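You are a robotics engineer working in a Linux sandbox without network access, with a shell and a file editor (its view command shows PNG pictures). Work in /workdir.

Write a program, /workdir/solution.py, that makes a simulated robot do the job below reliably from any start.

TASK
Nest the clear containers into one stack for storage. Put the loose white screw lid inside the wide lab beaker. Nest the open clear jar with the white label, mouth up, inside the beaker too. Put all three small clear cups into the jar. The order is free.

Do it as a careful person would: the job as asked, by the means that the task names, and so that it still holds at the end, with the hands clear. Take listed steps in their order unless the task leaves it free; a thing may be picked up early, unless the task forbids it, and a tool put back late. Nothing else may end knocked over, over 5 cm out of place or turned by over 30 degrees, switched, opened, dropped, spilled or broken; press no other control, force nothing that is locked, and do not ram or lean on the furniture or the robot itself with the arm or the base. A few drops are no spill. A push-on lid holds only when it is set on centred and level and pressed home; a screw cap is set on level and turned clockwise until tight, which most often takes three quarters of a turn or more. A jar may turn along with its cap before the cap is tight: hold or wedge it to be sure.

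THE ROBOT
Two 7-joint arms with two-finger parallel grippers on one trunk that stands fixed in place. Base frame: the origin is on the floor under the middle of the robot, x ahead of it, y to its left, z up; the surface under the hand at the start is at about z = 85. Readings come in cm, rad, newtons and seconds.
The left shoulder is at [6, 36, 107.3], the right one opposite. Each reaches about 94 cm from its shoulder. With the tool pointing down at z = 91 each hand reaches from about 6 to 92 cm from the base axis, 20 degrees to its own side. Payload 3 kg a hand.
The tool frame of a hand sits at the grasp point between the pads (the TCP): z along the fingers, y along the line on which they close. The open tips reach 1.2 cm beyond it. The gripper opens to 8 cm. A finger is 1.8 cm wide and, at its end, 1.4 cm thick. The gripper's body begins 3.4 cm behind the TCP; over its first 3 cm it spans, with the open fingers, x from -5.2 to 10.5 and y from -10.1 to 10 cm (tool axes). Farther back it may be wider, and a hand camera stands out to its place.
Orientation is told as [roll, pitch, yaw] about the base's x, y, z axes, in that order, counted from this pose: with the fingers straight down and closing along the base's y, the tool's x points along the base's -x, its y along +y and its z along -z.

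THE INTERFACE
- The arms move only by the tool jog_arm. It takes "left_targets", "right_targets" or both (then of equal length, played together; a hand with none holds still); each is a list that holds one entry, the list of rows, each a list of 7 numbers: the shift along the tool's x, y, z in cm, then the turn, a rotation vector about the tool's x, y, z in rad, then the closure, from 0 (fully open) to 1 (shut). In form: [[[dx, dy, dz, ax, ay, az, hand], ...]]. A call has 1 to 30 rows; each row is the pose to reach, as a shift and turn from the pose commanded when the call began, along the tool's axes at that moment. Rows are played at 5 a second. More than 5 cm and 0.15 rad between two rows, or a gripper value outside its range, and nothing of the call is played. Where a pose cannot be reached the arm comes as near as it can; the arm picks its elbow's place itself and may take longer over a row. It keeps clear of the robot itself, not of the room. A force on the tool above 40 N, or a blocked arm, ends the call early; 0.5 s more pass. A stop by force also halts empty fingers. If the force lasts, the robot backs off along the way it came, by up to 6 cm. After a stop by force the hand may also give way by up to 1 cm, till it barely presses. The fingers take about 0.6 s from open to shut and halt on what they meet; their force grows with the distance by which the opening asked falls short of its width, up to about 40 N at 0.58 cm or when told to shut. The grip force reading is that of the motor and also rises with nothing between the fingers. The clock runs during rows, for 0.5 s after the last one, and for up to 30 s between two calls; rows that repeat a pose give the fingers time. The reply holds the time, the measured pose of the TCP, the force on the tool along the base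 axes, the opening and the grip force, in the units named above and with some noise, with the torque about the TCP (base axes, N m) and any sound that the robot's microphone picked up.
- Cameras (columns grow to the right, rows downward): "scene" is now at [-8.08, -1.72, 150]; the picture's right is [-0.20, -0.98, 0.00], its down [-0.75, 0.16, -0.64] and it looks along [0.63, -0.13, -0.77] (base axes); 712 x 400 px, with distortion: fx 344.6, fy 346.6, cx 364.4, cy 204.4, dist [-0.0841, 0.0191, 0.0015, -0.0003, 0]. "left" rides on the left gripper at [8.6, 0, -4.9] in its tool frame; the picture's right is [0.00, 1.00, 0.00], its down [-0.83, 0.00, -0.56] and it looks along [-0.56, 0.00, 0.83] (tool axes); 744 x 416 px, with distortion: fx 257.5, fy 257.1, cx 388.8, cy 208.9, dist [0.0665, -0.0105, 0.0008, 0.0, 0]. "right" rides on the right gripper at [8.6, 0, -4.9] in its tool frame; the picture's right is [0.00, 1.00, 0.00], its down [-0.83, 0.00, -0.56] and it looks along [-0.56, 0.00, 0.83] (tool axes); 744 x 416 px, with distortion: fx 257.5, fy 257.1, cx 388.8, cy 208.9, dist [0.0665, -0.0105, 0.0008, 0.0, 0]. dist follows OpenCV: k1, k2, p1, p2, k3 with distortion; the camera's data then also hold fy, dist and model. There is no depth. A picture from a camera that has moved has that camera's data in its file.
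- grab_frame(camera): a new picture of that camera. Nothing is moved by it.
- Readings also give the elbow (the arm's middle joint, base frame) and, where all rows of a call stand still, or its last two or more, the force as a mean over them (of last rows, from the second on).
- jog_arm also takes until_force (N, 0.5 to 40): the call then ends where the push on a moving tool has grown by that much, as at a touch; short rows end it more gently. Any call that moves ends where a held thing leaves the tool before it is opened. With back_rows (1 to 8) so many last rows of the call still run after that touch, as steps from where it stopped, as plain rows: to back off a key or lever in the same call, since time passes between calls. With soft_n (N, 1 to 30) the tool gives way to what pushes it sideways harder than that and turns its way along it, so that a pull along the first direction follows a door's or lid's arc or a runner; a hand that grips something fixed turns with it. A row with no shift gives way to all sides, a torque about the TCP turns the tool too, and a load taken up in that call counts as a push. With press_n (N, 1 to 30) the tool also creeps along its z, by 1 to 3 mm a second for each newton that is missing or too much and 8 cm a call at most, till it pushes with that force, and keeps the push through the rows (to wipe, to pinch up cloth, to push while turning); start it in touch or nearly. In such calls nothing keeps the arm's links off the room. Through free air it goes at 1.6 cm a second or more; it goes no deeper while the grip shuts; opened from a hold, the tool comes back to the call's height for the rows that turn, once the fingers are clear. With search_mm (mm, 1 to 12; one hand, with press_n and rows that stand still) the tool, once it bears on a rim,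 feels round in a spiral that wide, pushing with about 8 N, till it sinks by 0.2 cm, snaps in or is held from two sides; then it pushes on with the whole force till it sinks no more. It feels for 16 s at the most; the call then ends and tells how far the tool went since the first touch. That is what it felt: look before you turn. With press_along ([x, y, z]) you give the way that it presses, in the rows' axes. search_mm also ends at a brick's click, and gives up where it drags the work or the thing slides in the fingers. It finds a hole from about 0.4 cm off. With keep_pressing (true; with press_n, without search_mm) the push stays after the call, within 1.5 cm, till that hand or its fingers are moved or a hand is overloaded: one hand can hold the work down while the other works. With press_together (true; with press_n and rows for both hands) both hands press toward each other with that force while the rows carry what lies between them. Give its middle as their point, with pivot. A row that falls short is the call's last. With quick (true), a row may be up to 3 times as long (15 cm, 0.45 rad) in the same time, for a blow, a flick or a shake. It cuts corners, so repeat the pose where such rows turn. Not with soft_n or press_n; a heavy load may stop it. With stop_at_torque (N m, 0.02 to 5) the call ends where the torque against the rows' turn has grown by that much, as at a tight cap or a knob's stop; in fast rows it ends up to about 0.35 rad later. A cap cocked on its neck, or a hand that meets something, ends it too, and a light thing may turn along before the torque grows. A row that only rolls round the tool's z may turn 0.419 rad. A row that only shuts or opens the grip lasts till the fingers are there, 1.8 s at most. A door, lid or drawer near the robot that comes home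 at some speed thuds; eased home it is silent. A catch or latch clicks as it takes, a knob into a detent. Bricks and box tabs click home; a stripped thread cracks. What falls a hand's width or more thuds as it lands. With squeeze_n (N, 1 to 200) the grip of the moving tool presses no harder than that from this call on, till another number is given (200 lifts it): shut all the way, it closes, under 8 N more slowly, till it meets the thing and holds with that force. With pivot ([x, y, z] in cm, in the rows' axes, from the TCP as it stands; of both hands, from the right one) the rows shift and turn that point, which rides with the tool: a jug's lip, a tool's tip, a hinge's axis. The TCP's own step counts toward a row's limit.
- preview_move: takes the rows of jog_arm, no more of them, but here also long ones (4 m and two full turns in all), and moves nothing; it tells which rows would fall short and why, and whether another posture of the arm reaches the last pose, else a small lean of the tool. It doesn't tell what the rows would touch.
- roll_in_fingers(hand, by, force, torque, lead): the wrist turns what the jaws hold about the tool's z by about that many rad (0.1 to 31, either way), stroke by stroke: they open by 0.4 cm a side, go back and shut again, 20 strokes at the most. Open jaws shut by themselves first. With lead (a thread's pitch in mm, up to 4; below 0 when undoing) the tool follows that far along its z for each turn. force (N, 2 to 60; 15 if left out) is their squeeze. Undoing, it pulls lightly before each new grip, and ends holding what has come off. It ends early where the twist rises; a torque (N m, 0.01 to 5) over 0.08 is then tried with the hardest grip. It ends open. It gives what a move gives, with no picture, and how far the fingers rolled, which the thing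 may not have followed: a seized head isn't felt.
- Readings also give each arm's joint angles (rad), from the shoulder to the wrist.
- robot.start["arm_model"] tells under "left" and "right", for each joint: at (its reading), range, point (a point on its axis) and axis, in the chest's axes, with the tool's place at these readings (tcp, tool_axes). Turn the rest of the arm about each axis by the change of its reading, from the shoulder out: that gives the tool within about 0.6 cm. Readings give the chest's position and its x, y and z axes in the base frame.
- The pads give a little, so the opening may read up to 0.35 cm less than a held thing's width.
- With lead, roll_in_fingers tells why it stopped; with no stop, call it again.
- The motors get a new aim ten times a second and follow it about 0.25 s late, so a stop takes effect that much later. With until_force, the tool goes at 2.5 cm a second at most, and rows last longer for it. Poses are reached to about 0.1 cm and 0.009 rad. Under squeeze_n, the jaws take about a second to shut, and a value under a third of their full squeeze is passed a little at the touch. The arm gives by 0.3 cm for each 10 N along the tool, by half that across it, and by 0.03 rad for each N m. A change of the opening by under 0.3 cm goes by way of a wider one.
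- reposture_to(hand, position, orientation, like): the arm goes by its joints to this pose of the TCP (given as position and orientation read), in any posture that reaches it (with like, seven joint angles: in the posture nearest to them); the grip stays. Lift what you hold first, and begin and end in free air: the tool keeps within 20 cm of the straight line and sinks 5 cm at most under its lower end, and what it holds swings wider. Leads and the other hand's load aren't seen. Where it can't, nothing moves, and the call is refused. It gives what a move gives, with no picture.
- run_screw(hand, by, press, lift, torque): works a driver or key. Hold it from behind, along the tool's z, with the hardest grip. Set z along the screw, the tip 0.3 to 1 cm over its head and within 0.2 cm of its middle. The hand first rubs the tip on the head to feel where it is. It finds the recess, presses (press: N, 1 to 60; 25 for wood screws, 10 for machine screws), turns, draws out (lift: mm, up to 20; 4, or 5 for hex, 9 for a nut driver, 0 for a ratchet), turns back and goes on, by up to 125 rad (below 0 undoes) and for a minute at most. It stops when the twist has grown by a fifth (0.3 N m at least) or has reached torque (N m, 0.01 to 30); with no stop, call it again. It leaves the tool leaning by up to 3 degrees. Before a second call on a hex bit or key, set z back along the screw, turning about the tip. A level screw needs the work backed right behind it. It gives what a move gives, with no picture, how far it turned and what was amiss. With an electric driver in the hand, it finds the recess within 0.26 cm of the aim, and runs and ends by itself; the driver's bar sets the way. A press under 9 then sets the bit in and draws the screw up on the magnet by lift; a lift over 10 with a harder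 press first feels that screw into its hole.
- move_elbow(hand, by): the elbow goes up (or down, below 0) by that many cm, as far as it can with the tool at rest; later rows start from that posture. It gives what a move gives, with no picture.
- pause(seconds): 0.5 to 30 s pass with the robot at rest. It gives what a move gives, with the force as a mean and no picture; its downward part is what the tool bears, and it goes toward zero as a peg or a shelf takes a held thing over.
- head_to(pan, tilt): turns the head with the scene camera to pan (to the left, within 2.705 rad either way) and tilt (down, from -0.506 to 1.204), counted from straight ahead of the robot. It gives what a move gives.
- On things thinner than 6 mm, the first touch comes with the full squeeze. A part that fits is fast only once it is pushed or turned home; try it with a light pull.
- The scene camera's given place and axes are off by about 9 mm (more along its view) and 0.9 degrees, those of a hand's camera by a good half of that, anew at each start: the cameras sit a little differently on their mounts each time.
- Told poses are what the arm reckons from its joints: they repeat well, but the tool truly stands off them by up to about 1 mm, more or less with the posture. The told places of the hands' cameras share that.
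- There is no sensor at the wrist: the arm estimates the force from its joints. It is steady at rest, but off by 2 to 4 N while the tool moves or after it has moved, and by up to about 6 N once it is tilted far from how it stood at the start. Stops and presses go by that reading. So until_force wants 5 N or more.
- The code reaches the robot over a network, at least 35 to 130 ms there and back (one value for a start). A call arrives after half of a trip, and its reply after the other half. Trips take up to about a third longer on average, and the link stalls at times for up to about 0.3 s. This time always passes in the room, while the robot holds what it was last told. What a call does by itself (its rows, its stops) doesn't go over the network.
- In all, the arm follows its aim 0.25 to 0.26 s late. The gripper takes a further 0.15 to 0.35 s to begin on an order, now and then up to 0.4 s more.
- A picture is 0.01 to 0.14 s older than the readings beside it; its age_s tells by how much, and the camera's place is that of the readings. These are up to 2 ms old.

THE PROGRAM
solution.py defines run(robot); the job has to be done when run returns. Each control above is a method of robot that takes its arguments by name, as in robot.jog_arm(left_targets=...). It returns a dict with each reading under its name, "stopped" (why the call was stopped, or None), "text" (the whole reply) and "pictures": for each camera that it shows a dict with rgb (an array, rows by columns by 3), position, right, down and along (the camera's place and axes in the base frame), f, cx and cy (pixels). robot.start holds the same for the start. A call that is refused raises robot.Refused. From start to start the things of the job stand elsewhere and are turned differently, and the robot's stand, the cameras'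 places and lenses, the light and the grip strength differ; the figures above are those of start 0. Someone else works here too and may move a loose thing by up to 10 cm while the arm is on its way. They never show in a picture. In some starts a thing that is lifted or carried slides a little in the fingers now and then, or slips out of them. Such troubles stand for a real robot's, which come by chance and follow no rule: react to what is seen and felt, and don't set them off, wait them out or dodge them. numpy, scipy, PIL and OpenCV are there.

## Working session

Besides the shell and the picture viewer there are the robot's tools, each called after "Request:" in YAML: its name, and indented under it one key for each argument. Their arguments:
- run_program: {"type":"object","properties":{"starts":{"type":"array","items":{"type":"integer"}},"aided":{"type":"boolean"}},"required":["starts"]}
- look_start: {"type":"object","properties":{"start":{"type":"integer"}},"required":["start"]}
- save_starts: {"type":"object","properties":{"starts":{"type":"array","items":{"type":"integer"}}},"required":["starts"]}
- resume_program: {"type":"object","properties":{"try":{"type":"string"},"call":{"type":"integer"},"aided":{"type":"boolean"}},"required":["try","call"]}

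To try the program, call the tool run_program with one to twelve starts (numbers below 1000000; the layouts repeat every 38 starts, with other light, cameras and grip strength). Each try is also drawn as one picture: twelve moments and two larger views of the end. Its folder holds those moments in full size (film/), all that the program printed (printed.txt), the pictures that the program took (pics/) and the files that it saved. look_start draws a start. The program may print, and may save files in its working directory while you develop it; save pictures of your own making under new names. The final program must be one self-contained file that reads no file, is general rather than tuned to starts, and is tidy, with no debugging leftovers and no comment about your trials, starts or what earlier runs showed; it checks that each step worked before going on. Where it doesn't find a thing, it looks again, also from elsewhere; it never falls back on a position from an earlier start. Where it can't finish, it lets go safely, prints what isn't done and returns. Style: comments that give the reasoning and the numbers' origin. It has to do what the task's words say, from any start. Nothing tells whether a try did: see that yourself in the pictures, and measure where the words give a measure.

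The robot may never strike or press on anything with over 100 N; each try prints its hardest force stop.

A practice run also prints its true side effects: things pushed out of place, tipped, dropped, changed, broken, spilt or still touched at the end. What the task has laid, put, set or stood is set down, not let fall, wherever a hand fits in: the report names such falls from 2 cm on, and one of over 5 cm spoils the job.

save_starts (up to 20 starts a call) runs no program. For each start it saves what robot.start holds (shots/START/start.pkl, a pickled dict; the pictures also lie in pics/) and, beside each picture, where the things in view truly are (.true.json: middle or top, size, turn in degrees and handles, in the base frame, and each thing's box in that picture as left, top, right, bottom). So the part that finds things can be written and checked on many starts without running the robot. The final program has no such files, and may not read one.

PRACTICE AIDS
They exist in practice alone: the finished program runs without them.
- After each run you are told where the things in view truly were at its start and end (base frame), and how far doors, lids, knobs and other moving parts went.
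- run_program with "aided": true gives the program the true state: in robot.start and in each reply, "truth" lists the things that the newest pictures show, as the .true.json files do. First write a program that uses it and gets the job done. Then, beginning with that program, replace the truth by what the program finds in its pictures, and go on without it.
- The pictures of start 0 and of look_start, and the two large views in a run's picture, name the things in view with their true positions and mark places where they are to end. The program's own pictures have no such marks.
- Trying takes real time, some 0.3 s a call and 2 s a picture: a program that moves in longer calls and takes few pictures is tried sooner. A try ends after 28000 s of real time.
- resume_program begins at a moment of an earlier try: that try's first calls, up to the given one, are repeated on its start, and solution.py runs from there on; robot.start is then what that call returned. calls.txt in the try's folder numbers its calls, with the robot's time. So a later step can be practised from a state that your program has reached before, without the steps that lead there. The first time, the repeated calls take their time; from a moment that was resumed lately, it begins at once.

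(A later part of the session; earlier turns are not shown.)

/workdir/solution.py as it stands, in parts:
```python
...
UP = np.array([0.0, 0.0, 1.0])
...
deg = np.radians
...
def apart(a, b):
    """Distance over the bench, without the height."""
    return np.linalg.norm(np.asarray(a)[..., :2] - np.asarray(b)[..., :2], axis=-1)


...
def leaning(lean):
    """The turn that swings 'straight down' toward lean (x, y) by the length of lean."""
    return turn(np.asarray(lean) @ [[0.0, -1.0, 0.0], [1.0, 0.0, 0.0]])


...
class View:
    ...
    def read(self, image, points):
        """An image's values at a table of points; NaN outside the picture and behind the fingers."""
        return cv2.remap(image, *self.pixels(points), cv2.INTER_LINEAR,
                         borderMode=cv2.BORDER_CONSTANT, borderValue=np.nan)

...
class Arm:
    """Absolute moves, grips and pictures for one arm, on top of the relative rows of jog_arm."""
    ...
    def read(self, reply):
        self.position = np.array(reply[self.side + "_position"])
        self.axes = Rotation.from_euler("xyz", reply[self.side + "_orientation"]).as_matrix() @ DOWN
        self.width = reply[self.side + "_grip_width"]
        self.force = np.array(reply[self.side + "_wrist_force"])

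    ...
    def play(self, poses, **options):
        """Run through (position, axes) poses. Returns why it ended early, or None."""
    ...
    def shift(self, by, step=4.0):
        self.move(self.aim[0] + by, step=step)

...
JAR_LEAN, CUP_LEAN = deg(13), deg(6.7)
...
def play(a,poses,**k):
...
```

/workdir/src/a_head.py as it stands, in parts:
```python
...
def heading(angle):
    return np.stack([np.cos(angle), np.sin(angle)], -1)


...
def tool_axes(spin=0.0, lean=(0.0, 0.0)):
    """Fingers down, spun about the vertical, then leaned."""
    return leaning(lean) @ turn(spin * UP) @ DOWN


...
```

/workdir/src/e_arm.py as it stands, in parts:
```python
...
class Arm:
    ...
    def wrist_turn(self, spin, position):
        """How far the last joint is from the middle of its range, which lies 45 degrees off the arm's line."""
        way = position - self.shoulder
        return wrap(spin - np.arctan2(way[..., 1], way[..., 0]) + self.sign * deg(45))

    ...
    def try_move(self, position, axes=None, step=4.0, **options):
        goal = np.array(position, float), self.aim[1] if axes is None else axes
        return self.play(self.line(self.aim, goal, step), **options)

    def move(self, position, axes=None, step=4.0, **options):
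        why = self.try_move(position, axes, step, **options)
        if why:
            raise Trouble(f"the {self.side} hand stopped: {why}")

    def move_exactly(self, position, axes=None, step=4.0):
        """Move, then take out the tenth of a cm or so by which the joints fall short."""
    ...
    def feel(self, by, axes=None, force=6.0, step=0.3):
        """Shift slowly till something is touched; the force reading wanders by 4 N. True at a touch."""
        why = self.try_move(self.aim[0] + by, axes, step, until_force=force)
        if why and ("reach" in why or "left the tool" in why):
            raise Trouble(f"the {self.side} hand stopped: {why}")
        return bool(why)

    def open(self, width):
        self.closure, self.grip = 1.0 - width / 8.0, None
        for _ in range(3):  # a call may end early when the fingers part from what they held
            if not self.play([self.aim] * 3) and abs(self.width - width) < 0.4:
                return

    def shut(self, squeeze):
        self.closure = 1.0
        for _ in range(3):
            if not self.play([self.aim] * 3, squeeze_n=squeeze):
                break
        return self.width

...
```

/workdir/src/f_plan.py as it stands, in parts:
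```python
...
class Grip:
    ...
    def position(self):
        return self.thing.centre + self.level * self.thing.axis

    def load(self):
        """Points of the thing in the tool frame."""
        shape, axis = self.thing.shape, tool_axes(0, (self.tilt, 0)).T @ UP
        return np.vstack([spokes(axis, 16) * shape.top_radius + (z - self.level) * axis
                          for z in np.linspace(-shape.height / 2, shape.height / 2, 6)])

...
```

```bash
cd /workdir; for s in 1 8 26; do echo == $s; grep -v "^ cal" runs/057_start$s/trace.txt | grep -B5 -A5 "left the tool" | cut -c1-105; done; echo; grep -v "^ cal" runs/057_start1/trace.txt | awk '$1>=368 && $1<=378' | cut -c1-100;  echo; grep -v "^ cal" runs/057_start8/trace.txt | awk '$1>=253 && $1<=263' | cut -c1-100
```

```text
== 1
233 r 78.46 1.22 88.86 s-6 l10,-1 w3.76 f-1,1,0 shut<take<relocate 
234 r 78.46 1.22 89.70 s-6 l10,-1 w3.76 f-1,0,-1 shift<take<relocate 
236 r 78.47 1.19 95.66 s-6 l10,-1 w3.76 f-0,0,-0 travel<bring<relocate 
237 r 81.37 -26.68 95.69 s6 l10,1 w3.76 f-1,2,-1 travel<bring<relocate 
238 r 81.32 -26.68 90.51 s6 l10,1 w3.48 f-1,1,-1 travel<bring<relocate 
239 r 81.30 -26.72 90.47 s6 l9,1 w2.18 f-1,1,-1 move_exactly<set_down<bring stopped in row 1 (right hand)
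240 r 81.30 -26.75 92.47 s6 l10,1 w1.12 f0,1,-1 shift<let_go<run 
241 r 81.28 -26.74 95.37 s6 l10,1 w0.00 f-1,0,-0 travel<let_go<run 
242 r 81.29 -26.72 101.45 s6 l10,1 w0.00 f-2,1,-2 travel<park<clear_hands 
243 r 44.92 -38.03 101.44 s0 l1,0 w0.00 f-0,1,-1 travel<park<clear_hands 
244 r 44.91 -38.03 111.97 s0 l0,-0 w0.00 f1,0,-1 travel<park<clear_hands 
== 8
98 l 70.97 1.91 86.54 s-0 l-0,-0 w6.91 f2,0,2 feel<take<take_to_beaker 
99 l 70.96 1.91 86.57 s-0 l-0,-0 w6.91 f2,0,2 move_exactly<take<take_to_beaker 
100 l 70.97 1.91 86.57 s-0 l-0,-0 w5.18 f1,0,2 shut<take<take_to_beaker 
101 l 70.94 1.94 87.36 s-0 l-0,-0 w5.18 f-0,0,-2 shift<take<take_to_beaker 
103 l 70.95 1.96 97.82 s-0 l0,0 w5.18 f1,0,0 travel<take_to_beaker<lid_into_beaker 
104 l 71.28 16.83 97.86 s-0 l0,-0 w3.71 f1,1,0 travel<take_to_beaker<lid_into_beaker stopped in row 7 (le
105 l 71.27 16.50 99.84 s-0 l0,-0 w2.56 f0,0,0 shift<let_go<run 
106 l 71.29 16.60 98.07 s-0 l0,-0 w0.43 f0,-2,1 travel<let_go<run 
107 l 71.25 16.53 102.63 s-0 l0,-0 w0.00 f-0,0,2 travel<park<clear_hands 
108 l 45.09 37.83 102.52 s-0 l-0,-0 w0.00 f1,-2,0 travel<park<clear_hands 
109 l 45.04 37.82 111.99 s-0 l-0,-0 w0.00 f1,1,1 travel<park<clear_hands 
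== 26
234 r 74.97 -30.15 88.73 s66 l0,0 w5.45 f-1,0,2 move_exactly<take<relocate 
235 r 74.96 -30.15 88.71 s66 l-0,-0 w3.70 f-1,-0,2 shut<take<relocate 
236 r 74.97 -30.15 89.54 s66 l0,0 w3.70 f0,-1,2 shift<take<relocate 
238 r 74.97 -30.16 119.46 s66 l-0,-0 w3.70 f1,-1,0 travel<bring<relocate 
239 r 73.27 -21.96 119.51 s-0 l0,0 w3.70 f0,-2,2 travel<bring<relocate 
240 r 73.31 -21.87 97.95 s-0 l-1,-0 w0.00 f0,1,-1 travel<bring<relocate stopped in row 9 (right hand): th
241 r 73.25 -22.01 120.62 s-0 l-1,-0 w0.00 f1,-2,0 travel<park<clear_hands 
242 r 44.88 -38.01 120.40 s-0 l0,0 w0.00 f1,-0,2 travel<park<clear_hands 
243 r 44.89 -37.99 112.00 s-0 l0,0 w0.00 f-1,-1,-0 travel<park<clear_hands 
244 r 44.94 -38.07 119.98 s-0 l0,0 w0.00 f0,-1,0 park<clear_hands<let_go 
245 l 45.02 38.10 119.94 s-0 l-0,-0 w8.00 f1,1,-1 open<take_stock<run 

368 r 73.49 -0.07 92.10 s32 l0,-0 w5.36 f0,-0,-1 shift<take<square_jar 
370 r 73.48 -0.10 93.00 s32 l0,-0 w5.36 f0,0,-1 travel<bring<square_jar 
371 r 69.57 -6.06 92.94 s-0 l-0,0 w4.76 f-1,0,-1 travel<bring<square_jar 
372 r 69.63 -6.06 94.97 s-0 l-0,0 w4.76 f-0,1,-1 shift<let_go<run 
373 r 73.48 -0.11 95.04 s32 l0,0 w4.76 f0,-0,-1 travel<let_go<run 
374 r 73.45 -0.10 95.35 s32 l0,0 w4.76 f-1,0,-2 travel<let_go<run 
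375 r 73.46 -0.05 92.94 s32 l0,0 w4.76 f-1,-0,-0 feel<let_go<run stopped in row 12 (right hand): the
376 r 73.46 -0.05 92.93 s32 l0,0 w7.26 f-1,-0,-1 open<let_go<run 
377 r 73.48 -0.11 99.46 s32 l0,0 w7.26 f-0,0,-2 shift<let_go<run 
378 r 73.51 -0.07 102.53 s32 l0,-0 w7.26 f-2,1,-1 travel<park<clear_hands 

253 r 69.66 0.01 92.12 s-1 l0,0 w5.36 f-0,0,-1 shift<take<square_jar 
255 r 69.70 0.03 93.05 s-1 l0,-0 w5.44 f0,1,0 travel<bring<square_jar 
256 r 69.60 -0.08 93.00 s-0 l0,0 w4.93 f0,2,-0 travel<bring<square_jar 
257 r 69.58 -0.05 94.95 s-0 l0,0 w4.93 f-0,2,-0 shift<let_go<run 
258 r 69.76 -0.03 94.99 s-1 l0,0 w4.93 f-0,0,-0 travel<let_go<run 
259 r 69.73 0.01 95.41 s-1 l0,0 w4.93 f0,0,-1 travel<let_go<run 
260 r 69.78 -0.04 92.70 s-1 l0,-0 w4.93 f1,1,2 feel<let_go<run stopped in row 12 (right hand): the f
261 r 69.70 -0.02 92.68 s-1 l0,-0 w7.24 f-1,1,0 open<let_go<run 
262 r 69.65 0.01 99.26 s-1 l0,-0 w7.24 f1,0,-1 shift<let_go<run 
263 r 69.69 0.11 102.22 s-1 l0,-0 w7.24 f0,1,-0 travel<park<clear_hands 
```

View /workdir/runs/057_start8/film.png

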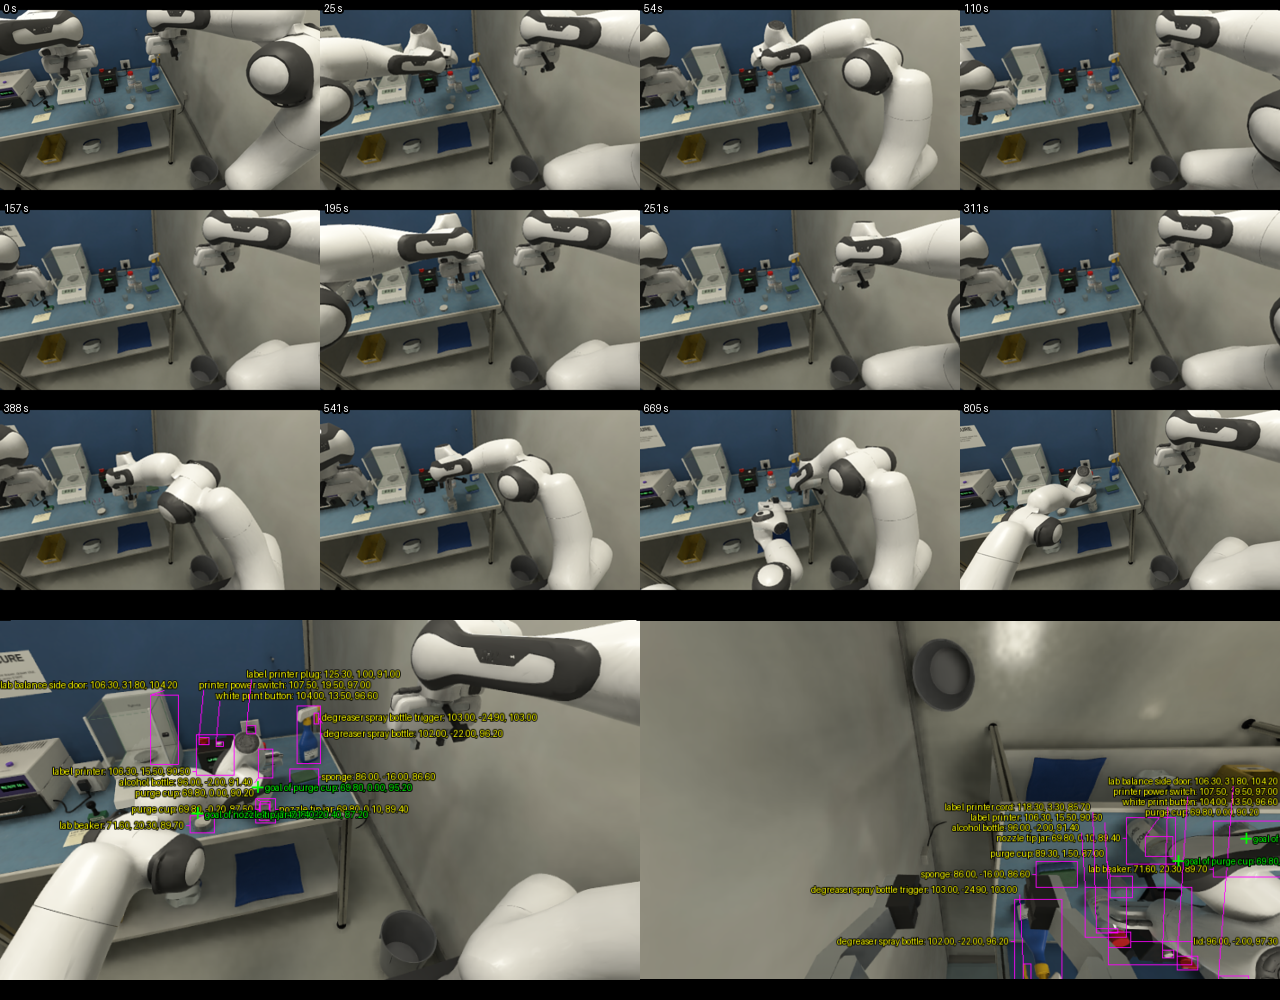

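```bash
cd /workdir && cat > dev/st.py <<'E'
import pickle,sys,numpy as np
for d in sys.argv[1:]:
    V=pickle.load(open(d+'/views.pkl','rb')); last=None; print(d)
    for i,(h,p,T,pose) in enumerate(V):
        J=[t for t in T if t['name']=='nozzle tip jar']
        if not J: continue
        J=J[0]; a=np.radians(J['tilt']); G=np.array([[1,0,0],[0,np.cos(a),-np.sin(a)],[0,np.sin(a),np.cos(a)]])
        C=sorted(((G.T@(np.array(t['centre'])-J['centre'])+[0,0,89.4],t) for t in T if t['name']=='purge cup' and np.linalg.norm(np.array(t['centre'][:2])-J['centre'][:2])<2.5),key=lambda e:e[0][2])
        s='J%d/%d '%(J['tilt'],J['yaw']%30)+' | '.join('%+.1f %+.1f %.1f t%s y%d'%(*c,t['tilt'],t['yaw']%36) for c,t in C)
        if C and s!=last: print(' ',i,s); last=s
E
python3 dev/st.py runs/057_start6 runs/057_start19 runs/057_start8 runs/057_start1; for s in 6 19; do grep -v "^ cal" runs/057_start$s/trace.txt | grep "drop_in\|press_home" | grep -v travel | cut -c1-90 | tail -22; echo; done
```

```text
runs/057_start6
  34 J13/14 +0.3 -0.5 87.5 t9 y6
  37 J0/14 +0.1 -0.5 87.5 t2 y4 | -0.1 -0.3 91.3 t8 y18
  39 J0/14 +0.1 -0.5 87.5 t1 y4 | -0.1 -0.3 91.3 t8 y18
  40 J0/14 +0.0 -0.3 87.4 t0 y3 | +0.0 -0.1 90.6 t6 y21 | +0.1 +0.1 93.2 t5 y22
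  41 J0/15 -0.1 -0.3 87.4 t0 y4 | -0.1 -0.2 90.7 t6 y22 | +0.1 +0.1 93.3 t6 y24
  42 J0/15 -0.2 -0.4 87.4 t0 y5 | -0.2 -0.2 90.6 t7 y22 | +0.0 +0.0 93.3 t6 y24
runs/057_start19
  32 J13/15 +0.0 -0.6 87.6 t8 y4
  34 J13/15 +0.0 -0.6 87.6 t9 y4
  35 J0/15 +0.0 -0.6 87.5 t5 y5 | -0.3 +0.1 91.5 t9 y14
  37 J0/15 +0.0 -0.6 87.5 t5 y4 | -0.2 +0.2 91.5 t8 y14
  38 J0/15 +0.0 -0.4 87.4 t0 y3 | +0.0 +0.3 91.4 t8 y14 | +0.1 +0.0 94.0 t7 y16
  53 J0/15 +0.0 -0.5 87.4 t1 y2 | +0.0 +0.3 91.4 t8 y14 | +0.0 -0.1 94.0 t8 y16
  54 J0/15 +0.1 -0.5 87.4 t0 y3 | +0.0 +0.2 91.4 t8 y14 | +0.1 -0.1 94.1 t8 y16
runs/057_start8
  63 J13/14 +0.5 -0.5 87.6 t7 y21
  66 J0/15 +0.0 -0.2 87.5 t2 y7 | +0.0 -0.1 90.2 t3 y15
runs/057_start1
  70 J13/15 -0.1 -0.6 87.6 t6 y14
374 r 69.80 3.18 98.84 s18 l-0,10 w3.61 f-1,-0,-1 move_exactly<drop_in<cups_into_jar 
375 r 69.83 3.70 95.81 s18 l0,7 w3.61 f-1,-0,0 feel<drop_in<cups_into_jar 
376 r 69.82 3.78 95.88 s18 l0,7 w3.61 f1,1,-1 move_exactly<drop_in<cups_into_jar 
377 r 69.82 3.78 95.88 s18 l0,7 w5.21 f0,1,-2 open<drop_in<cups_into_jar 
378 r 69.81 3.32 99.13 s18 l0,7 w5.21 f0,1,-1 drop_in<cups_into_jar<work 
421 r 69.73 5.88 98.50 s18 l0,-0 w3.61 f-1,-0,-1 move_exactly<drop_in<cups_into_jar 
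422 r 69.69 5.97 98.51 s18 l0,-0 w3.61 f0,0,-0 move_exactly<drop_in<cups_into_jar 
423 r 69.71 5.97 98.52 s18 l0,-0 w3.61 f1,0,-0 move_exactly<drop_in<cups_into_jar 
424 r 69.81 5.98 95.75 s18 l0,-0 w3.61 f1,-0,4 feel<drop_in<cups_into_jar 
425 r 69.74 5.92 95.62 s18 l0,-0 w3.61 f1,-0,2 move_exactly<drop_in<cups_into_jar 
426 r 69.76 5.94 95.61 s18 l0,-0 w3.61 f0,0,3 move_exactly<drop_in<cups_into_jar 
427 r 69.77 5.94 95.58 s18 l0,0 w3.61 f2,1,3 move_exactly<drop_in<cups_into_jar 
428 r 69.80 5.98 95.57 s18 l0,0 w3.61 f1,1,4 move_exactly<drop_in<cups_into_jar 
429 r 69.76 5.97 95.53 s18 l0,-0 w3.58 f2,0,2 move_exactly<drop_in<cups_into_jar 
430 r 69.68 5.96 95.30 s18 l-0,-0 w5.18 f0,-1,-1 open<drop_in<cups_into_jar 
431 r 69.69 5.92 98.81 s18 l-0,-0 w5.18 f-1,-1,-1 drop_in<cups_into_jar<work 
432 r 69.70 5.89 98.81 s18 l-0,-0 w2.69 f-0,-1,-0 open<press_home<drop_in 
433 r 69.81 5.91 98.80 s18 l-0,-0 w2.58 f0,-0,-1 move_exactly<press_home<drop_in 
434 r 69.79 6.02 98.80 s18 l-0,-0 w2.58 f1,-0,-1 move_exactly<press_home<drop_in 
435 r 69.81 6.02 97.24 s18 l-0,-0 w2.58 f1,0,-1 feel<press_home<drop_in stopped in row 8 (
436 r 69.94 6.01 96.37 s18 l0,-0 w2.63 f-2,-5,13 press_home<drop_in<cups_into_jar 
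437 r 69.79 6.00 99.32 s18 l-0,-0 w2.58 f0,-1,-2 shift<press_home<drop_in 

301 r 59.73 -5.74 98.84 s18 l-0,10 w3.57 f1,1,-0 move_exactly<drop_in<cups_into_jar 
302 r 59.76 -5.75 98.96 s18 l-0,10 w3.57 f1,1,-1 move_exactly<drop_in<cups_into_jar 
303 r 59.62 -5.72 98.86 s18 l-0,10 w3.57 f2,0,-1 move_exactly<drop_in<cups_into_jar 
304 r 59.65 -5.72 98.89 s18 l-0,10 w3.57 f1,0,-1 move_exactly<drop_in<cups_into_jar 
305 r 59.67 -5.17 95.98 s18 l-0,7 w3.57 f1,-0,-1 feel<drop_in<cups_into_jar 
306 r 59.74 -5.13 95.93 s18 l-0,7 w3.57 f0,-0,-1 move_exactly<drop_in<cups_into_jar 
307 r 59.73 -5.10 95.94 s18 l-0,6 w5.19 f1,1,-1 open<drop_in<cups_into_jar 
308 r 59.81 -5.50 99.16 s18 l-0,6 w5.19 f1,1,-1 drop_in<cups_into_jar<work 
353 r 59.66 -2.84 98.44 s18 l-0,-0 w3.59 f0,0,-2 move_exactly<drop_in<cups_into_jar 
354 r 59.68 -2.84 98.48 s18 l0,-0 w3.59 f0,0,-2 move_exactly<drop_in<cups_into_jar 
355 r 59.56 -2.82 98.60 s18 l0,-0 w3.59 f0,0,-2 move_exactly<drop_in<cups_into_jar 
356 r 59.58 -2.94 98.46 s18 l0,-0 w3.59 f0,1,-2 move_exactly<drop_in<cups_into_jar 
357 r 59.66 -2.83 98.50 s18 l0,-0 w3.59 f0,1,-2 move_exactly<drop_in<cups_into_jar 
358 r 59.65 -2.83 96.01 s18 l0,0 w3.57 f1,0,-2 feel<drop_in<cups_into_jar stopped in row 8
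359 r 59.65 -2.84 96.02 s18 l0,0 w5.19 f1,0,-2 open<drop_in<cups_into_jar 
360 r 59.57 -2.89 98.82 s18 l0,0 w5.19 f0,0,-3 drop_in<cups_into_jar<work 
361 r 59.53 -2.88 98.84 s18 l0,-0 w2.79 f1,0,-2 open<press_home<drop_in 
362 r 59.53 -2.88 98.84 s18 l0,-0 w2.79 f1,0,-2 move_exactly<press_home<drop_in 
363 r 59.63 -2.89 98.84 s18 l0,-0 w2.79 f0,-0,-2 move_exactly<press_home<drop_in 
364 r 59.67 -2.87 97.51 s18 l0,0 w2.77 f-1,0,-1 feel<press_home<drop_in stopped in row 7 (
365 r 59.69 -2.67 97.20 s18 l0,1 w2.65 f-3,-2,16 press_home<drop_in<cups_into_jar 
366 r 59.66 -2.76 100.43 s18 l0,0 w2.65 f0,0,-2 shift<press_home<drop_in 
```

```bash
cd /workdir && cat > dev/xbase.py <<'E'
def truth(arm): return arm.robot.grab_frame(camera=arm.side).get('truth') or []
def state(arm,tag=''):
    T=truth(arm); J=[t for t in T if t['name']=='nozzle tip jar']
    if not J: print(tag,'no jar'); return
    J=J[0]; G=leaning((0,deg(J['tilt'])))
    C=sorted(((G.T@(np.array(t['centre'])-J['centre'])+[0,0,89.4],t) for t in T if t['name']=='purge cup' and apart(t['centre'],J['centre'])<3.5),key=lambda e:e[0][2])
    print(tag,'J%d '%J['tilt']+'|'.join('%+.0f%+.0f %.1f t%s y%d'%(*(c[:2]*10),c[2],t['tilt'],t['yaw']%36) for c,t in C))
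    return np.array(J['centre']),[np.array(t['centre']) for c,t in C]
E
cat > dev/xb.py <<'E'
import glob,sys
s=''.join(open(f).read() for f in sorted(glob.glob('/workdir/src/*.py')))+'\n'+open('/workdir/dev/xbase.py').read()+open('/workdir/dev/%s.py'%sys.argv[1]).read()
open('/workdir/solution.py','w').write(s); compile(s,'s','exec')
E
cat > dev/y1.py <<'E'
def run(robot):
    L,R=Arm(robot,'left'),Arm(robot,'right'); L.closure=1.0; R.closure=1-R.width/8
    R.shift(3*UP); J,C=state(R,'start')
    tip=leaning((0,JAR_LEAN)); edge=J-tip@[0,2.8,4.4]; p0=edge+tip.T@(L.aim[0]-edge); a0=tip.T@L.aim[1]
    def at(a,d=(0,0,0)):
        e=edge if a>=0 else edge+[0,5.6,0]; t=leaning((0,deg(a))); return e+t@(p0-e)+d,t@a0
    L.play([at(6.5),at(0),at(6.5),at(13)]*3); state(R,'rock')
    L.play([at(6.5),at(0),at(-6.5),at(-13)]); state(R,'other side')
    L.play([at(-6.5),at(0)]); state(R,'up')
    for amp in (0.7,1.5):
        print(L.play([at(0,(0,s*amp,0.15)) for s in (1,-1)*5]+[at(0)])); state(R,'shake y %s'%amp)
    print(L.play([at(0,(0,0,z)) for z in (1.0,1.0,-0.5)*4]+[at(0)])); state(R,'tap')
    print(L.play([at(0,(0,s*2.4,0.15)) for s in (1,1,-1,-1)*4]+[at(0)])); state(R,'shake y slow')
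    print(L.play([at(0,(0,s*4,0.15)) for s in (1,-1)*5]+[at(0)],quick=True)); state(R,'shake y 4')
E
python3 dev/xb.py y1
```

```text
(no output)
```

Request:
resume_program:
  try: "057_start19"
  call: 308
  aided: true

```text
start 19: the program ran to its end; ended at 496 s after 18 calls; force stops 0; side effects: tip jar is still touched; picture: runs/058_start19/film.png
truly, at the start (base frame, cm): lid middle [61.0, -8.0, 85.7], turned -90.0 degrees; lab beaker middle [59.7, 13.4, 89.7], turned 7.0 degrees; nozzle tip jar middle [64.0, 3.2, 89.4], turned 157.0 degrees; purge cup middle [67.5, -7.4, 87.0], turned 6.0 degrees; purge cup middle [64.9, -25.1, 87.0], turned 107.0 degrees; purge cup middle [58.8, -26.1, 87.0], turned 69.0 degrees; nozzle tip middle [74.0, 19.5, 86.5], turned -90.0 degrees; nozzle tip middle [74.0, 16.0, 86.5], turned -90.0 degrees; nozzle tip middle [74.0, 23.0, 86.5], turned -90.0 degrees; nozzle tip middle [74.0, 12.5, 86.5], turned -90.0 degrees; sponge middle [76.0, -26.0, 86.6]; lid middle [86.0, -12.0, 97.3], turned -90.0 degrees; lab balance tare button middle [84.4, 26.0, 91.1], slid to -0.0 (shut 0.0, open 0.2); degreaser spray bottle trigger middle [93.0, -34.9, 103.0], turned to -0.0 degrees (shut 0.0, open 20.0)
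truly, at the end (base frame, cm): lid middle [60.0, 13.4, 86.1], turned -114.0 degrees; lab beaker middle [59.7, 13.4, 89.7], turned 7.0 degrees; nozzle tip jar middle [59.6, -3.0, 89.4], turned 75.0 degrees; purge cup middle [71.3, -10.6, 87.0], turned -146.0 degrees; purge cup middle [59.6, -3.4, 87.5], turned -156.0 degrees; purge cup middle [59.4, -2.8, 91.5], turned 14.0 degrees; nozzle tip middle [74.0, 12.5, 86.5], turned -90.0 degrees; nozzle tip middle [74.0, 16.0, 86.5], turned -90.0 degrees; nozzle tip middle [74.0, 19.5, 86.5], turned -90.0 degrees; lid middle [86.0, -12.0, 97.3], turned -90.0 degrees; alcohol bottle middle [86.0, -12.0, 91.4], turned -90.0 degrees; sponge middle [76.0, -26.0, 86.6]; nozzle tip middle [74.0, 23.0, 86.5], turned -90.0 degrees; white print button middle [94.0, 3.5, 96.6], slid to -0.0 (shut 0.0, open 0.4); lab balance tare button middle [84.4, 26.0, 91.1], slid to -0.0 (shut 0.0, open 0.2); label printer middle [96.3, 5.5, 90.5], turned -90.0 degrees
truly, parts that move: lab balance tare button slides from 0 (shut) to 2 (open) mm: -0 at the start, -0 to -0 on the way, -0 at the end; degreaser spray bottle trigger turns from 0 (shut) to 20 (open) degrees: -0 at the start, -0 to -0 on the way, -0 at the end; lab balance side door slides from 0 (shut) to 108 (open) mm: 0 at the start, 0 to 0 on the way, 0 at the end; white print button slides from 0 (shut) to 4 (open) mm: -0 at the start, -0 to -0 on the way, -0 at the end; printer power switch turns from 0 (shut) to 90 (open) degrees: 90 at the start, 90 to 90 on the way, 90 at the end
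start J13 +0-6 87.6 t8 y3|-3-0 91.6 t16 y16
rock J13 -1-5 87.6 t8 y3|-3+1 91.5 t17 y16
other side J13 +0-14 88.0 t18 y5|-2+10 91.2 t13 y13
up J0 -1-6 87.5 t5 y5|-4+1 91.5 t9 y15
None
shake y 0.7 J0 +0-6 87.5 t4 y6|-3+1 91.5 t9 y15
None
shake y 1.5 J0 +1-6 87.6 t5 y6|-3+1 91.5 t9 y15
None
tap J0 +3-4 87.5 t2 y22|-3+2 91.5 t9 y14
None
shake y slow J0 +2+0 87.4 t0 y22|-3+2 91.5 t9 y14
None
shake y 4 J0 +0-4 87.5 t0 y24|-1+2 91.5 t8 y14
```

```bash
cd /workdir && cat > dev/y2.py <<'E'
def run(robot):
    L,R=Arm(robot,'left'),Arm(robot,'right'); L.closure=1.0; R.closure=1-R.width/8
    R.shift(1*UP); J,C=state(R,'start'); R.shut(20); mouth=J+4.4*UP
    for k,a in enumerate([-90,90,-90,90,0,180,-90,90]):
        d=np.append(2.2*heading(deg(a)),0); ax=tool_axes(deg(a)%np.pi)
        R.move(mouth+d+5*UP,ax); R.feel(-3.7*UP); z0=R.position[2]
        R.play([R.aim]*8,press_n=20.); z1=R.position[2]; f=R.force.round()
        R.move(mouth+d+5*UP,ax); state(R,'%d %.2f>%.2f %s'%(a,z0-1.2-mouth[2],z1-1.2-mouth[2],f))
E
python3 dev/xb.py y2
```

```text
(no output)
```

Request:
resume_program:
  try: "057_start19"
  call: 360
  aided: true

```text
start 19: the program ran to its end; ended at 601 s after 43 calls; force stops 0; side effects: tip jar is still touched; picture: runs/059_start19/film.png
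truly, at the start (base frame, cm): lid middle [61.0, -8.0, 85.7], turned -90.0 degrees; lab beaker middle [59.7, 13.4, 89.7], turned 7.0 degrees; nozzle tip jar middle [64.0, 3.2, 89.4], turned 157.0 degrees; purge cup middle [67.5, -7.4, 87.0], turned 6.0 degrees; purge cup middle [64.9, -25.1, 87.0], turned 107.0 degrees; purge cup middle [58.8, -26.1, 87.0], turned 69.0 degrees; nozzle tip middle [74.0, 19.5, 86.5], turned -90.0 degrees; nozzle tip middle [74.0, 16.0, 86.5], turned -90.0 degrees; nozzle tip middle [74.0, 23.0, 86.5], turned -90.0 degrees; nozzle tip middle [74.0, 12.5, 86.5], turned -90.0 degrees; sponge middle [76.0, -26.0, 86.6]; lid middle [86.0, -12.0, 97.3], turned -90.0 degrees; lab balance tare button middle [84.4, 26.0, 91.1], slid to -0.0 (shut 0.0, open 0.2); degreaser spray bottle trigger middle [93.0, -34.9, 103.0], turned to -0.0 degrees (shut 0.0, open 20.0)
truly, at the end (base frame, cm): lab beaker middle [59.7, 13.4, 89.7], turned 7.0 degrees; nozzle tip jar middle [59.6, -3.0, 89.4], turned 75.0 degrees; purge cup middle [59.7, -3.0, 93.8], turned 86.0 degrees; purge cup middle [59.6, -3.3, 87.5], turned 111.0 degrees; purge cup middle [59.5, -2.7, 91.5], turned 15.0 degrees; nozzle tip middle [74.0, 12.5, 86.5], turned -90.0 degrees; nozzle tip middle [74.0, 16.0, 86.5], turned -90.0 degrees; nozzle tip middle [74.0, 19.5, 86.5], turned -90.0 degrees; sponge middle [76.0, -26.0, 86.6]; nozzle tip middle [74.0, 23.0, 86.5], turned -90.0 degrees; label printer middle [96.3, 5.5, 90.5], turned -90.0 degrees; printer power switch middle [97.5, 9.5, 97.0], turned to 90.0 degrees (shut 0.0, open 90.0); degreaser spray bottle middle [92.0, -32.0, 96.2], turned 110.0 degrees; lab balance side door middle [96.3, 21.9, 104.2], slid to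 0.0 (shut 0.0, open 10.8)
truly, parts that move: lab balance tare button slides from 0 (shut) to 2 (open) mm: -0 at the start, -0 to -0 on the way, -0 at the end; degreaser spray bottle trigger turns from 0 (shut) to 20 (open) degrees: -0 at the start, -0 to -0 on the way, -0 at the end; printer power switch turns from 0 (shut) to 90 (open) degrees: 90 at the start, 90 to 90 on the way, 90 at the end; lab balance side door slides from 0 (shut) to 108 (open) mm: 0 at the start, 0 to 0 on the way, 0 at the end
start J0 +0-5 87.5 t2 y4|-1+3 91.5 t8 y14|+0-1 94.1 t7 y19
-90 2.23>1.88 [-2. -6. 20.] J0 +0-5 87.4 t0 y2|+0+3 91.4 t9 y14|+0-2 94.0 t10 y19
90 2.50>1.91 [ 2.  5. 20.] J0 +0-4 87.4 t2 y2|+0+3 91.4 t8 y14|+0+0 93.7 t7 y17
-90 1.87>1.76 [-2. -5. 20.] J0 +0-5 87.4 t0 y2|+0+3 91.4 t9 y14|+0-1 93.9 t9 y17
90 2.38>2.06 [ 1.  3. 20.] J0 +1-4 87.4 t1 y2|+0+2 91.4 t8 y14|+0-1 93.8 t6 y17
0 2.20>1.72 [ 5.  2. 19.] J0 +2-3 87.4 t2 y3|-2+2 91.4 t9 y15|+1+0 93.8 t10 y15
180 0.49>0.02 [-4. -4. 20.] J1 +1-3 87.5 t2 y3|-1+2 91.5 t9 y15|+2-0 94.0 t10 y14
-90 2.22>1.73 [-3. -6. 17.] J1 +0-4 87.5 t1 y3|+0+3 91.5 t9 y15|+1-0 94.0 t11 y15
90 2.52>1.80 [ 1.  7. 17.] J1 +0-3 87.5 t2 y3|-1+3 91.5 t9 y15|+1+1 93.8 t8 y14
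```

```bash
cd /workdir && cat > dev/y3.py <<'E'
def run(robot):
    L,R=Arm(robot,'left'),Arm(robot,'right'); L.closure=1.0; R.closure=1.0
    J,C=state(R,'start'); mouth=J+4.4*UP
    def pose(h,lean):
        ax=tool_axes(deg(18),deg(lean)); return mouth-0.3*UP-ax@[0,0,h+0.3],ax
    def H(): return np.linalg.norm(R.position-mouth+0.3*UP)-0.3
    def down(lean):
        p,a=pose(1.6,lean); t=R.feel(p-R.aim[0],a,step=0.3); state(R,'down %s %s h%.2f f%s'%(lean,t,H(),R.force.round())); return t
    down((0,0))
    for lean in [(0,-11),(0,11),(11,0),(-11,0)]:
        h=H()+0.35; R.move(*pose(h,(0,0)))
        why=R.play([pose(h,np.array(lean)*k/4) for k in (1,2,3,4,4,3,2.4)]); state(R,' swung %s f%s'%(why,R.force.round()))
        if not down(np.array(lean)*0.6): break
    R.open(5.2); R.shift(3.5*UP); state(R,'open')
E
python3 dev/xb.py y3
```

```text
(no output)
```

Request:
resume_program:
  try: "057_start19"
  call: 357
  aided: true

```text
start 19: the program ran to its end; ended at 562 s after 26 calls; force stops 0; side effects: tip jar is still touched; picture: runs/060_start19/film.png
truly, at the start (base frame, cm): lid middle [61.0, -8.0, 85.7], turned -90.0 degrees; lab beaker middle [59.7, 13.4, 89.7], turned 7.0 degrees; nozzle tip jar middle [64.0, 3.2, 89.4], turned 157.0 degrees; purge cup middle [67.5, -7.4, 87.0], turned 6.0 degrees; purge cup middle [64.9, -25.1, 87.0], turned 107.0 degrees; purge cup middle [58.8, -26.1, 87.0], turned 69.0 degrees; nozzle tip middle [74.0, 19.5, 86.5], turned -90.0 degrees; nozzle tip middle [74.0, 16.0, 86.5], turned -90.0 degrees; nozzle tip middle [74.0, 23.0, 86.5], turned -90.0 degrees; nozzle tip middle [74.0, 12.5, 86.5], turned -90.0 degrees; sponge middle [76.0, -26.0, 86.6]; lid middle [86.0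, -12.0, 97.3], turned -90.0 degrees; lab balance tare button middle [84.4, 26.0, 91.1], slid to -0.0 (shut 0.0, open 0.2); degreaser spray bottle trigger middle [93.0, -34.9, 103.0], turned to -0.0 degrees (shut 0.0, open 20.0)
truly, at the end (base frame, cm): lab beaker middle [59.7, 13.4, 89.7], turned 7.0 degrees; nozzle tip jar middle [59.6, -3.1, 89.4], turned 75.0 degrees; purge cup middle [59.6, -3.1, 94.1], turned 87.0 degrees; purge cup middle [59.6, -3.6, 87.4], turned 110.0 degrees; purge cup middle [59.5, -2.9, 91.4], turned 15.0 degrees; nozzle tip middle [74.0, 19.5, 86.5], turned -90.0 degrees; alcohol bottle middle [86.0, -12.0, 91.4], turned -90.0 degrees; sponge middle [76.0, -26.0, 86.6]; nozzle tip middle [74.0, 23.0, 86.5], turned -90.0 degrees; label printer middle [96.3, 5.5, 90.5], turned -90.0 degrees; printer power switch middle [97.5, 9.5, 97.0], turned to 90.0 degrees (shut 0.0, open 90.0); degreaser spray bottle middle [92.0, -32.0, 96.2], turned 110.0 degrees; lab balance side door middle [96.3, 21.9, 104.2], slid to 0.0 (shut 0.0, open 10.8)
truly, parts that move: lab balance tare button slides from 0 (shut) to 2 (open) mm: -0 at the start, -0 to -0 on the way, -0 at the end; degreaser spray bottle trigger turns from 0 (shut) to 20 (open) degrees: -0 at the start, -0 to -0 on the way, -0 at the end; printer power switch turns from 0 (shut) to 90 (open) degrees: 90 at the start, 90 to 90 on the way, 90 at the end; lab balance side door slides from 0 (shut) to 108 (open) mm: 0 at the start, 0 to 0 on the way, 0 at the end
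start J0 +0-5 87.5 t2 y4|-1+3 91.5 t8 y14|-2+0 96.9 t3 y20
down (0, 0) True h2.25 f[ 1.  2. -2.] J0 +0-6 87.5 t2 y3|-1+2 91.5 t8 y14|+0+0 94.4 t3 y20
 swung None f[ 1.  4. -1.] J0 +0-5 87.5 t2 y3|-1+3 91.5 t9 y14|+1+1 94.9 t10 y19
down [ 0.  -6.6] True h2.45 f[ 0.  4. -1.] J0 +0-6 87.5 t2 y3|+0+3 91.5 t10 y14|+0+1 94.6 t9 y19
 swung None f[-1.  2. -1.] J0 +0-5 87.5 t1 y3|+0+3 91.5 t9 y14|+1-2 94.9 t4 y19
down [0.  6.6] True h1.92 f[-1.  3.  0.] J0 +0-6 87.4 t1 y3|+0+2 91.5 t8 y14|+0-1 94.1 t4 y19
 swung None f[ 2. -0. -1.] J0 +0-5 87.4 t1 y2|+0+3 91.5 t8 y14|-1+0 94.3 t4 y19
down [6.6 0. ] True h2.10 f[-0. -2. -2.] J0 +0-5 87.4 t0 y2|+0+3 91.5 t8 y14|-1+1 94.2 t3 y18
 swung None f[ 1. -1. -2.] J0 +0-4 87.4 t1 y2|-1+3 91.5 t8 y14|+1+1 94.6 t7 y18
down [-6.6  0. ] True h2.21 f[ 0.  0. -2.] J0 +0-5 87.4 t1 y2|-1+2 91.4 t8 y15|+1+0 94.3 t7 y18
open J0 +0-5 87.4 t1 y2|-1+2 91.4 t8 y15|+0+0 94.1 t5 y15
```

```bash
cd /workdir && cat >> dev/xbase.py <<'E'
def pinch(R,mouth,a,depth=1.5,sq=6.,r=2.1,op=2.2,show=True):
    d=np.append(heading(deg(a)),0); sp=[s for s in (deg(a+90),deg(a-90))]; sp=min(sp,key=lambda s:abs(R.wrist_turn(s,mouth)-PREF)); ax=tool_axes(sp)
    R.move(mouth+r*d+3.0*UP,ax); R.open(op); R.move_exactly(mouth+r*d+2.0*UP,ax)
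    t=R.feel(-(0.8+depth)*UP,step=0.5); w=R.shut(sq); f=R.force.round()
    if show: state(R,'  shut a%d t%d w%.2f f%s'%(a,t,w,f))
    R.open(op); R.move(mouth+r*d+3*UP,step=1.5); state(R,' a%d t%d w%.2f'%(a,t,w)); return w
PREF=0.
E
cat > dev/y4.py <<'E'
def run(robot):
    global PREF; PREF=2.5
    L,R=Arm(robot,'left'),Arm(robot,'right'); L.closure=1.0; R.closure=1-R.width/8
    R.shift(3*UP); J,C=state(R,'start')
    tip=leaning((0,JAR_LEAN)); edge=J-tip@[0,2.8,4.4]; p0=edge+tip.T@(L.aim[0]-edge); a0=tip.T@L.aim[1]
    def at(a): t=leaning((0,deg(a))); return edge+t@(p0-edge),t@a0
    L.play([at(a) for a in (10,7,4,0)]); J,C=state(R,'up')
    R.move(J+12*UP,tool_axes(deg(180)))
    for a in (-90,-90,90): pinch(R,J+4.4*UP,a)
E
python3 dev/xb.py y4
```

```text
(no output)
```

Request:
resume_program:
  try: "057_start19"
  call: 308
  aided: true

```text
start 19: the program ran to its end; ended at 528 s after 36 calls; force stops 0; side effects: tip jar is still touched; picture: runs/061_start19/film.png
truly, at the start (base frame, cm): lid middle [61.0, -8.0, 85.7], turned -90.0 degrees; lab beaker middle [59.7, 13.4, 89.7], turned 7.0 degrees; nozzle tip jar middle [64.0, 3.2, 89.4], turned 157.0 degrees; purge cup middle [67.5, -7.4, 87.0], turned 6.0 degrees; purge cup middle [64.9, -25.1, 87.0], turned 107.0 degrees; purge cup middle [58.8, -26.1, 87.0], turned 69.0 degrees; nozzle tip middle [74.0, 19.5, 86.5], turned -90.0 degrees; nozzle tip middle [74.0, 16.0, 86.5], turned -90.0 degrees; nozzle tip middle [74.0, 23.0, 86.5], turned -90.0 degrees; nozzle tip middle [74.0, 12.5, 86.5], turned -90.0 degrees; sponge middle [76.0, -26.0, 86.6]; lid middle [86.0, -12.0, 97.3], turned -90.0 degrees; lab balance tare button middle [84.4, 26.0, 91.1], slid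 to -0.0 (shut 0.0, open 0.2); degreaser spray bottle trigger middle [93.0, -34.9, 103.0], turned to -0.0 degrees (shut 0.0, open 20.0)
truly, at the end (base frame, cm): lab beaker middle [59.7, 13.4, 89.7], turned 7.0 degrees; nozzle tip jar middle [59.7, -3.0, 89.4], turned 75.0 degrees; purge cup middle [71.3, -10.6, 87.0], turned -146.0 degrees; purge cup middle [59.8, -3.5, 87.5], turned 115.0 degrees; purge cup middle [59.5, -2.8, 91.5], turned 12.0 degrees; sponge middle [76.0, -26.0, 86.6]; label printer middle [96.3, 5.5, 90.5], turned -90.0 degrees; printer power switch middle [97.5, 9.5, 97.0], turned to 90.0 degrees (shut 0.0, open 90.0); degreaser spray bottle middle [92.0, -32.0, 96.2], turned 110.0 degrees; lab balance side door middle [96.3, 21.9, 104.2], slid to 0.0 (shut 0.0, open 10.8)
truly, parts that move: lab balance tare button slides from 0 (shut) to 2 (open) mm: -0 at the start, -0 to -0 on the way, -0 at the end; degreaser spray bottle trigger turns from 0 (shut) to 20 (open) degrees: -0 at the start, -0 to -0 on the way, -0 at the end; printer power switch turns from 0 (shut) to 90 (open) degrees: 90 at the start, 90 to 90 on the way, 90 at the end; lab balance side door slides from 0 (shut) to 108 (open) mm: 0 at the start, 0 to 0 on the way, 0 at the end
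start J13 +0-6 87.6 t8 y3|-3-0 91.6 t16 y16
up J0 -1-6 87.6 t5 y3|-3+1 91.5 t7 y15
  shut a-90 t1 w0.99 f[-3.  6.  0.] J0 +0-6 87.5 t4 y4|-2+1 91.5 t7 y13
 a-90 t1 w0.99 J0 +0-5 87.5 t5 y4|-3+1 91.5 t8 y13
  shut a-90 t0 w0.99 f[-1.  6. -0.] J0 +1-6 87.5 t4 y6|-3+0 91.4 t7 y11
 a-90 t0 w0.99 J0 +1-5 87.5 t5 y6|-3+1 91.5 t8 y11
  shut a90 t0 w0.92 f[-0. -2. -2.] J0 +2-4 87.5 t5 y9|-2+2 91.5 t9 y13
 a90 t0 w0.92 J0 +1-5 87.5 t4 y7|-2+2 91.5 t8 y12
```

```bash
cd /workdir && cat >> dev/xbase.py <<'E'
def upright(L,J):
    tip=leaning((0,JAR_LEAN)); edge=J-tip@[0,2.8,4.4]; p0=edge+tip.T@(L.aim[0]-edge); a0=tip.T@L.aim[1]
    def at(a): t=leaning((0,deg(a))); return edge+t@(p0-edge),t@a0
    L.play([at(a) for a in (10,7,4,0)])
E
cat > dev/y5.py <<'E'
def run(robot):
    L,R=Arm(robot,'left'),Arm(robot,'right'); L.closure=1.0; R.closure=1-R.width/8
    R.shift(3*UP); J,C=state(R,'start'); upright(L,J); J,C=state(R,'up'); mouth=J+4.4*UP
    ax=tool_axes(deg(90)); R.move(J+12*UP,ax); R.open(4.0); c=mouth+ax[:,1]*2.7
    R.move_exactly(c+2*UP); t=R.feel(-3.1*UP,step=0.3); p=R.aim[0].copy(); state(R,'in %s depth %.2f f%s'%(t,mouth[2]-R.position[2]+1.2,R.force.round()))
    for r in (0.45,0.7):
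      for a in (180,225,270,315,0,90):
        why=R.try_move(p+np.append(r*heading(deg(a)),0)); state(R,'r%s a%d %s f%s'%(r,a,why,R.force.round()))
    R.move(p); R.shift(5*UP,step=1.5); state(R,'out')
E
python3 dev/xb.py y5
```

```text
(no output)
```

Request:
resume_program:
  try: "057_start19"
  call: 308
  aided: true

```text
start 19: the program crashed; ended at 482 s after 8 calls; force stops 1, the hardest at 50 N; side effects: tip jar is still touched; picture: runs/062_start19/film.png
truly, at the start (base frame, cm): lid middle [61.0, -8.0, 85.7], turned -90.0 degrees; lab beaker middle [59.7, 13.4, 89.7], turned 7.0 degrees; nozzle tip jar middle [64.0, 3.2, 89.4], turned 157.0 degrees; purge cup middle [67.5, -7.4, 87.0], turned 6.0 degrees; purge cup middle [64.9, -25.1, 87.0], turned 107.0 degrees; purge cup middle [58.8, -26.1, 87.0], turned 69.0 degrees; nozzle tip middle [74.0, 19.5, 86.5], turned -90.0 degrees; nozzle tip middle [74.0, 16.0, 86.5], turned -90.0 degrees; nozzle tip middle [74.0, 23.0, 86.5], turned -90.0 degrees; nozzle tip middle [74.0, 12.5, 86.5], turned -90.0 degrees; sponge middle [76.0, -26.0, 86.6]; lid middle [86.0, -12.0, 97.3], turned -90.0 degrees; lab balance tare button middle [84.4, 26.0, 91.1], slid to -0.0 (shut 0.0, open 0.2); degreaser spray bottle trigger middle [93.0, -34.9, 103.0], turned to -0.0 degrees (shut 0.0, open 20.0)
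truly, at the end (base frame, cm): lab beaker middle [59.7, 13.4, 89.7], turned 7.0 degrees; nozzle tip jar middle [59.5, -2.9, 89.4], turned 75.0 degrees; purge cup middle [71.3, -10.6, 87.0], turned -146.0 degrees; purge cup middle [59.6, -3.5, 87.5], turned 113.0 degrees; purge cup middle [59.2, -2.9, 91.5], turned 15.0 degrees; nozzle tip middle [74.0, 12.5, 86.5], turned -90.0 degrees; nozzle tip middle [74.0, 16.0, 86.5], turned -90.0 degrees; nozzle tip middle [74.0, 19.5, 86.5], turned -90.0 degrees; sponge middle [76.0, -26.0, 86.6]; nozzle tip middle [74.0, 23.0, 86.5], turned -90.0 degrees; label printer middle [96.3, 5.5, 90.5], turned -90.0 degrees; printer power switch middle [97.5, 9.5, 97.0], turned to 90.0 degrees (shut 0.0, open 90.0); degreaser spray bottle middle [92.0, -32.0, 96.2], turned 110.0 degrees
truly, parts that move: lab balance tare button slides from 0 (shut) to 2 (open) mm: -0 at the start, -0 to -0 on the way, -0 at the end; degreaser spray bottle trigger turns from 0 (shut) to 20 (open) degrees: -0 at the start, -0 to -0 on the way, -0 at the end; printer power switch turns from 0 (shut) to 90 (open) degrees: 90 at the start, 90 to 90 on the way, 90 at the end; lab balance side door slides from 0 (shut) to 108 (open) mm: 0 at the start, 0 to 0 on the way, 0 at the end
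start J13 +0-6 87.6 t8 y3|-3-0 91.6 t16 y16
up J0 -1-6 87.6 t5 y3|-3+1 91.5 t7 y15
Traceback (most recent call last):
  File "solution.py", line 1189, in run
    R.move_exactly(c+2*UP); t=R.feel(-3.1*UP,step=0.3); p=R.aim[0].copy(); state(R,'in %s depth %.2f f%s'%(t,mouth[2]-R.position[2]+1.2,R.force.round()))
    ~~~~~~~~~~~~~~^^^^^^^^
  File "solution.py", line 533, in move_exactly
    self.move(self.aim[0] + 0.6 * miss)
    ~~~~~~~~~^^^^^^^^^^^^^^^^^^^^^^^^^^
  File "solution.py", line 524, in move
    raise Trouble(f"the {self.side} hand stopped: {why}")
<run_path>.Trouble: the right hand stopped: stopped in row 1 (right hand): the force on the tool passed its limit at 50 N (the readings are from after the stop) (hand on the other arm); the commanded pose is now the measured one
```

```bash
cd /workdir && sed -i 's/ax=tool_axes(deg(90))/ax=tool_axes(deg(180))/' dev/y5.py && python3 dev/xb.py y5
```

```text
(no output)
```

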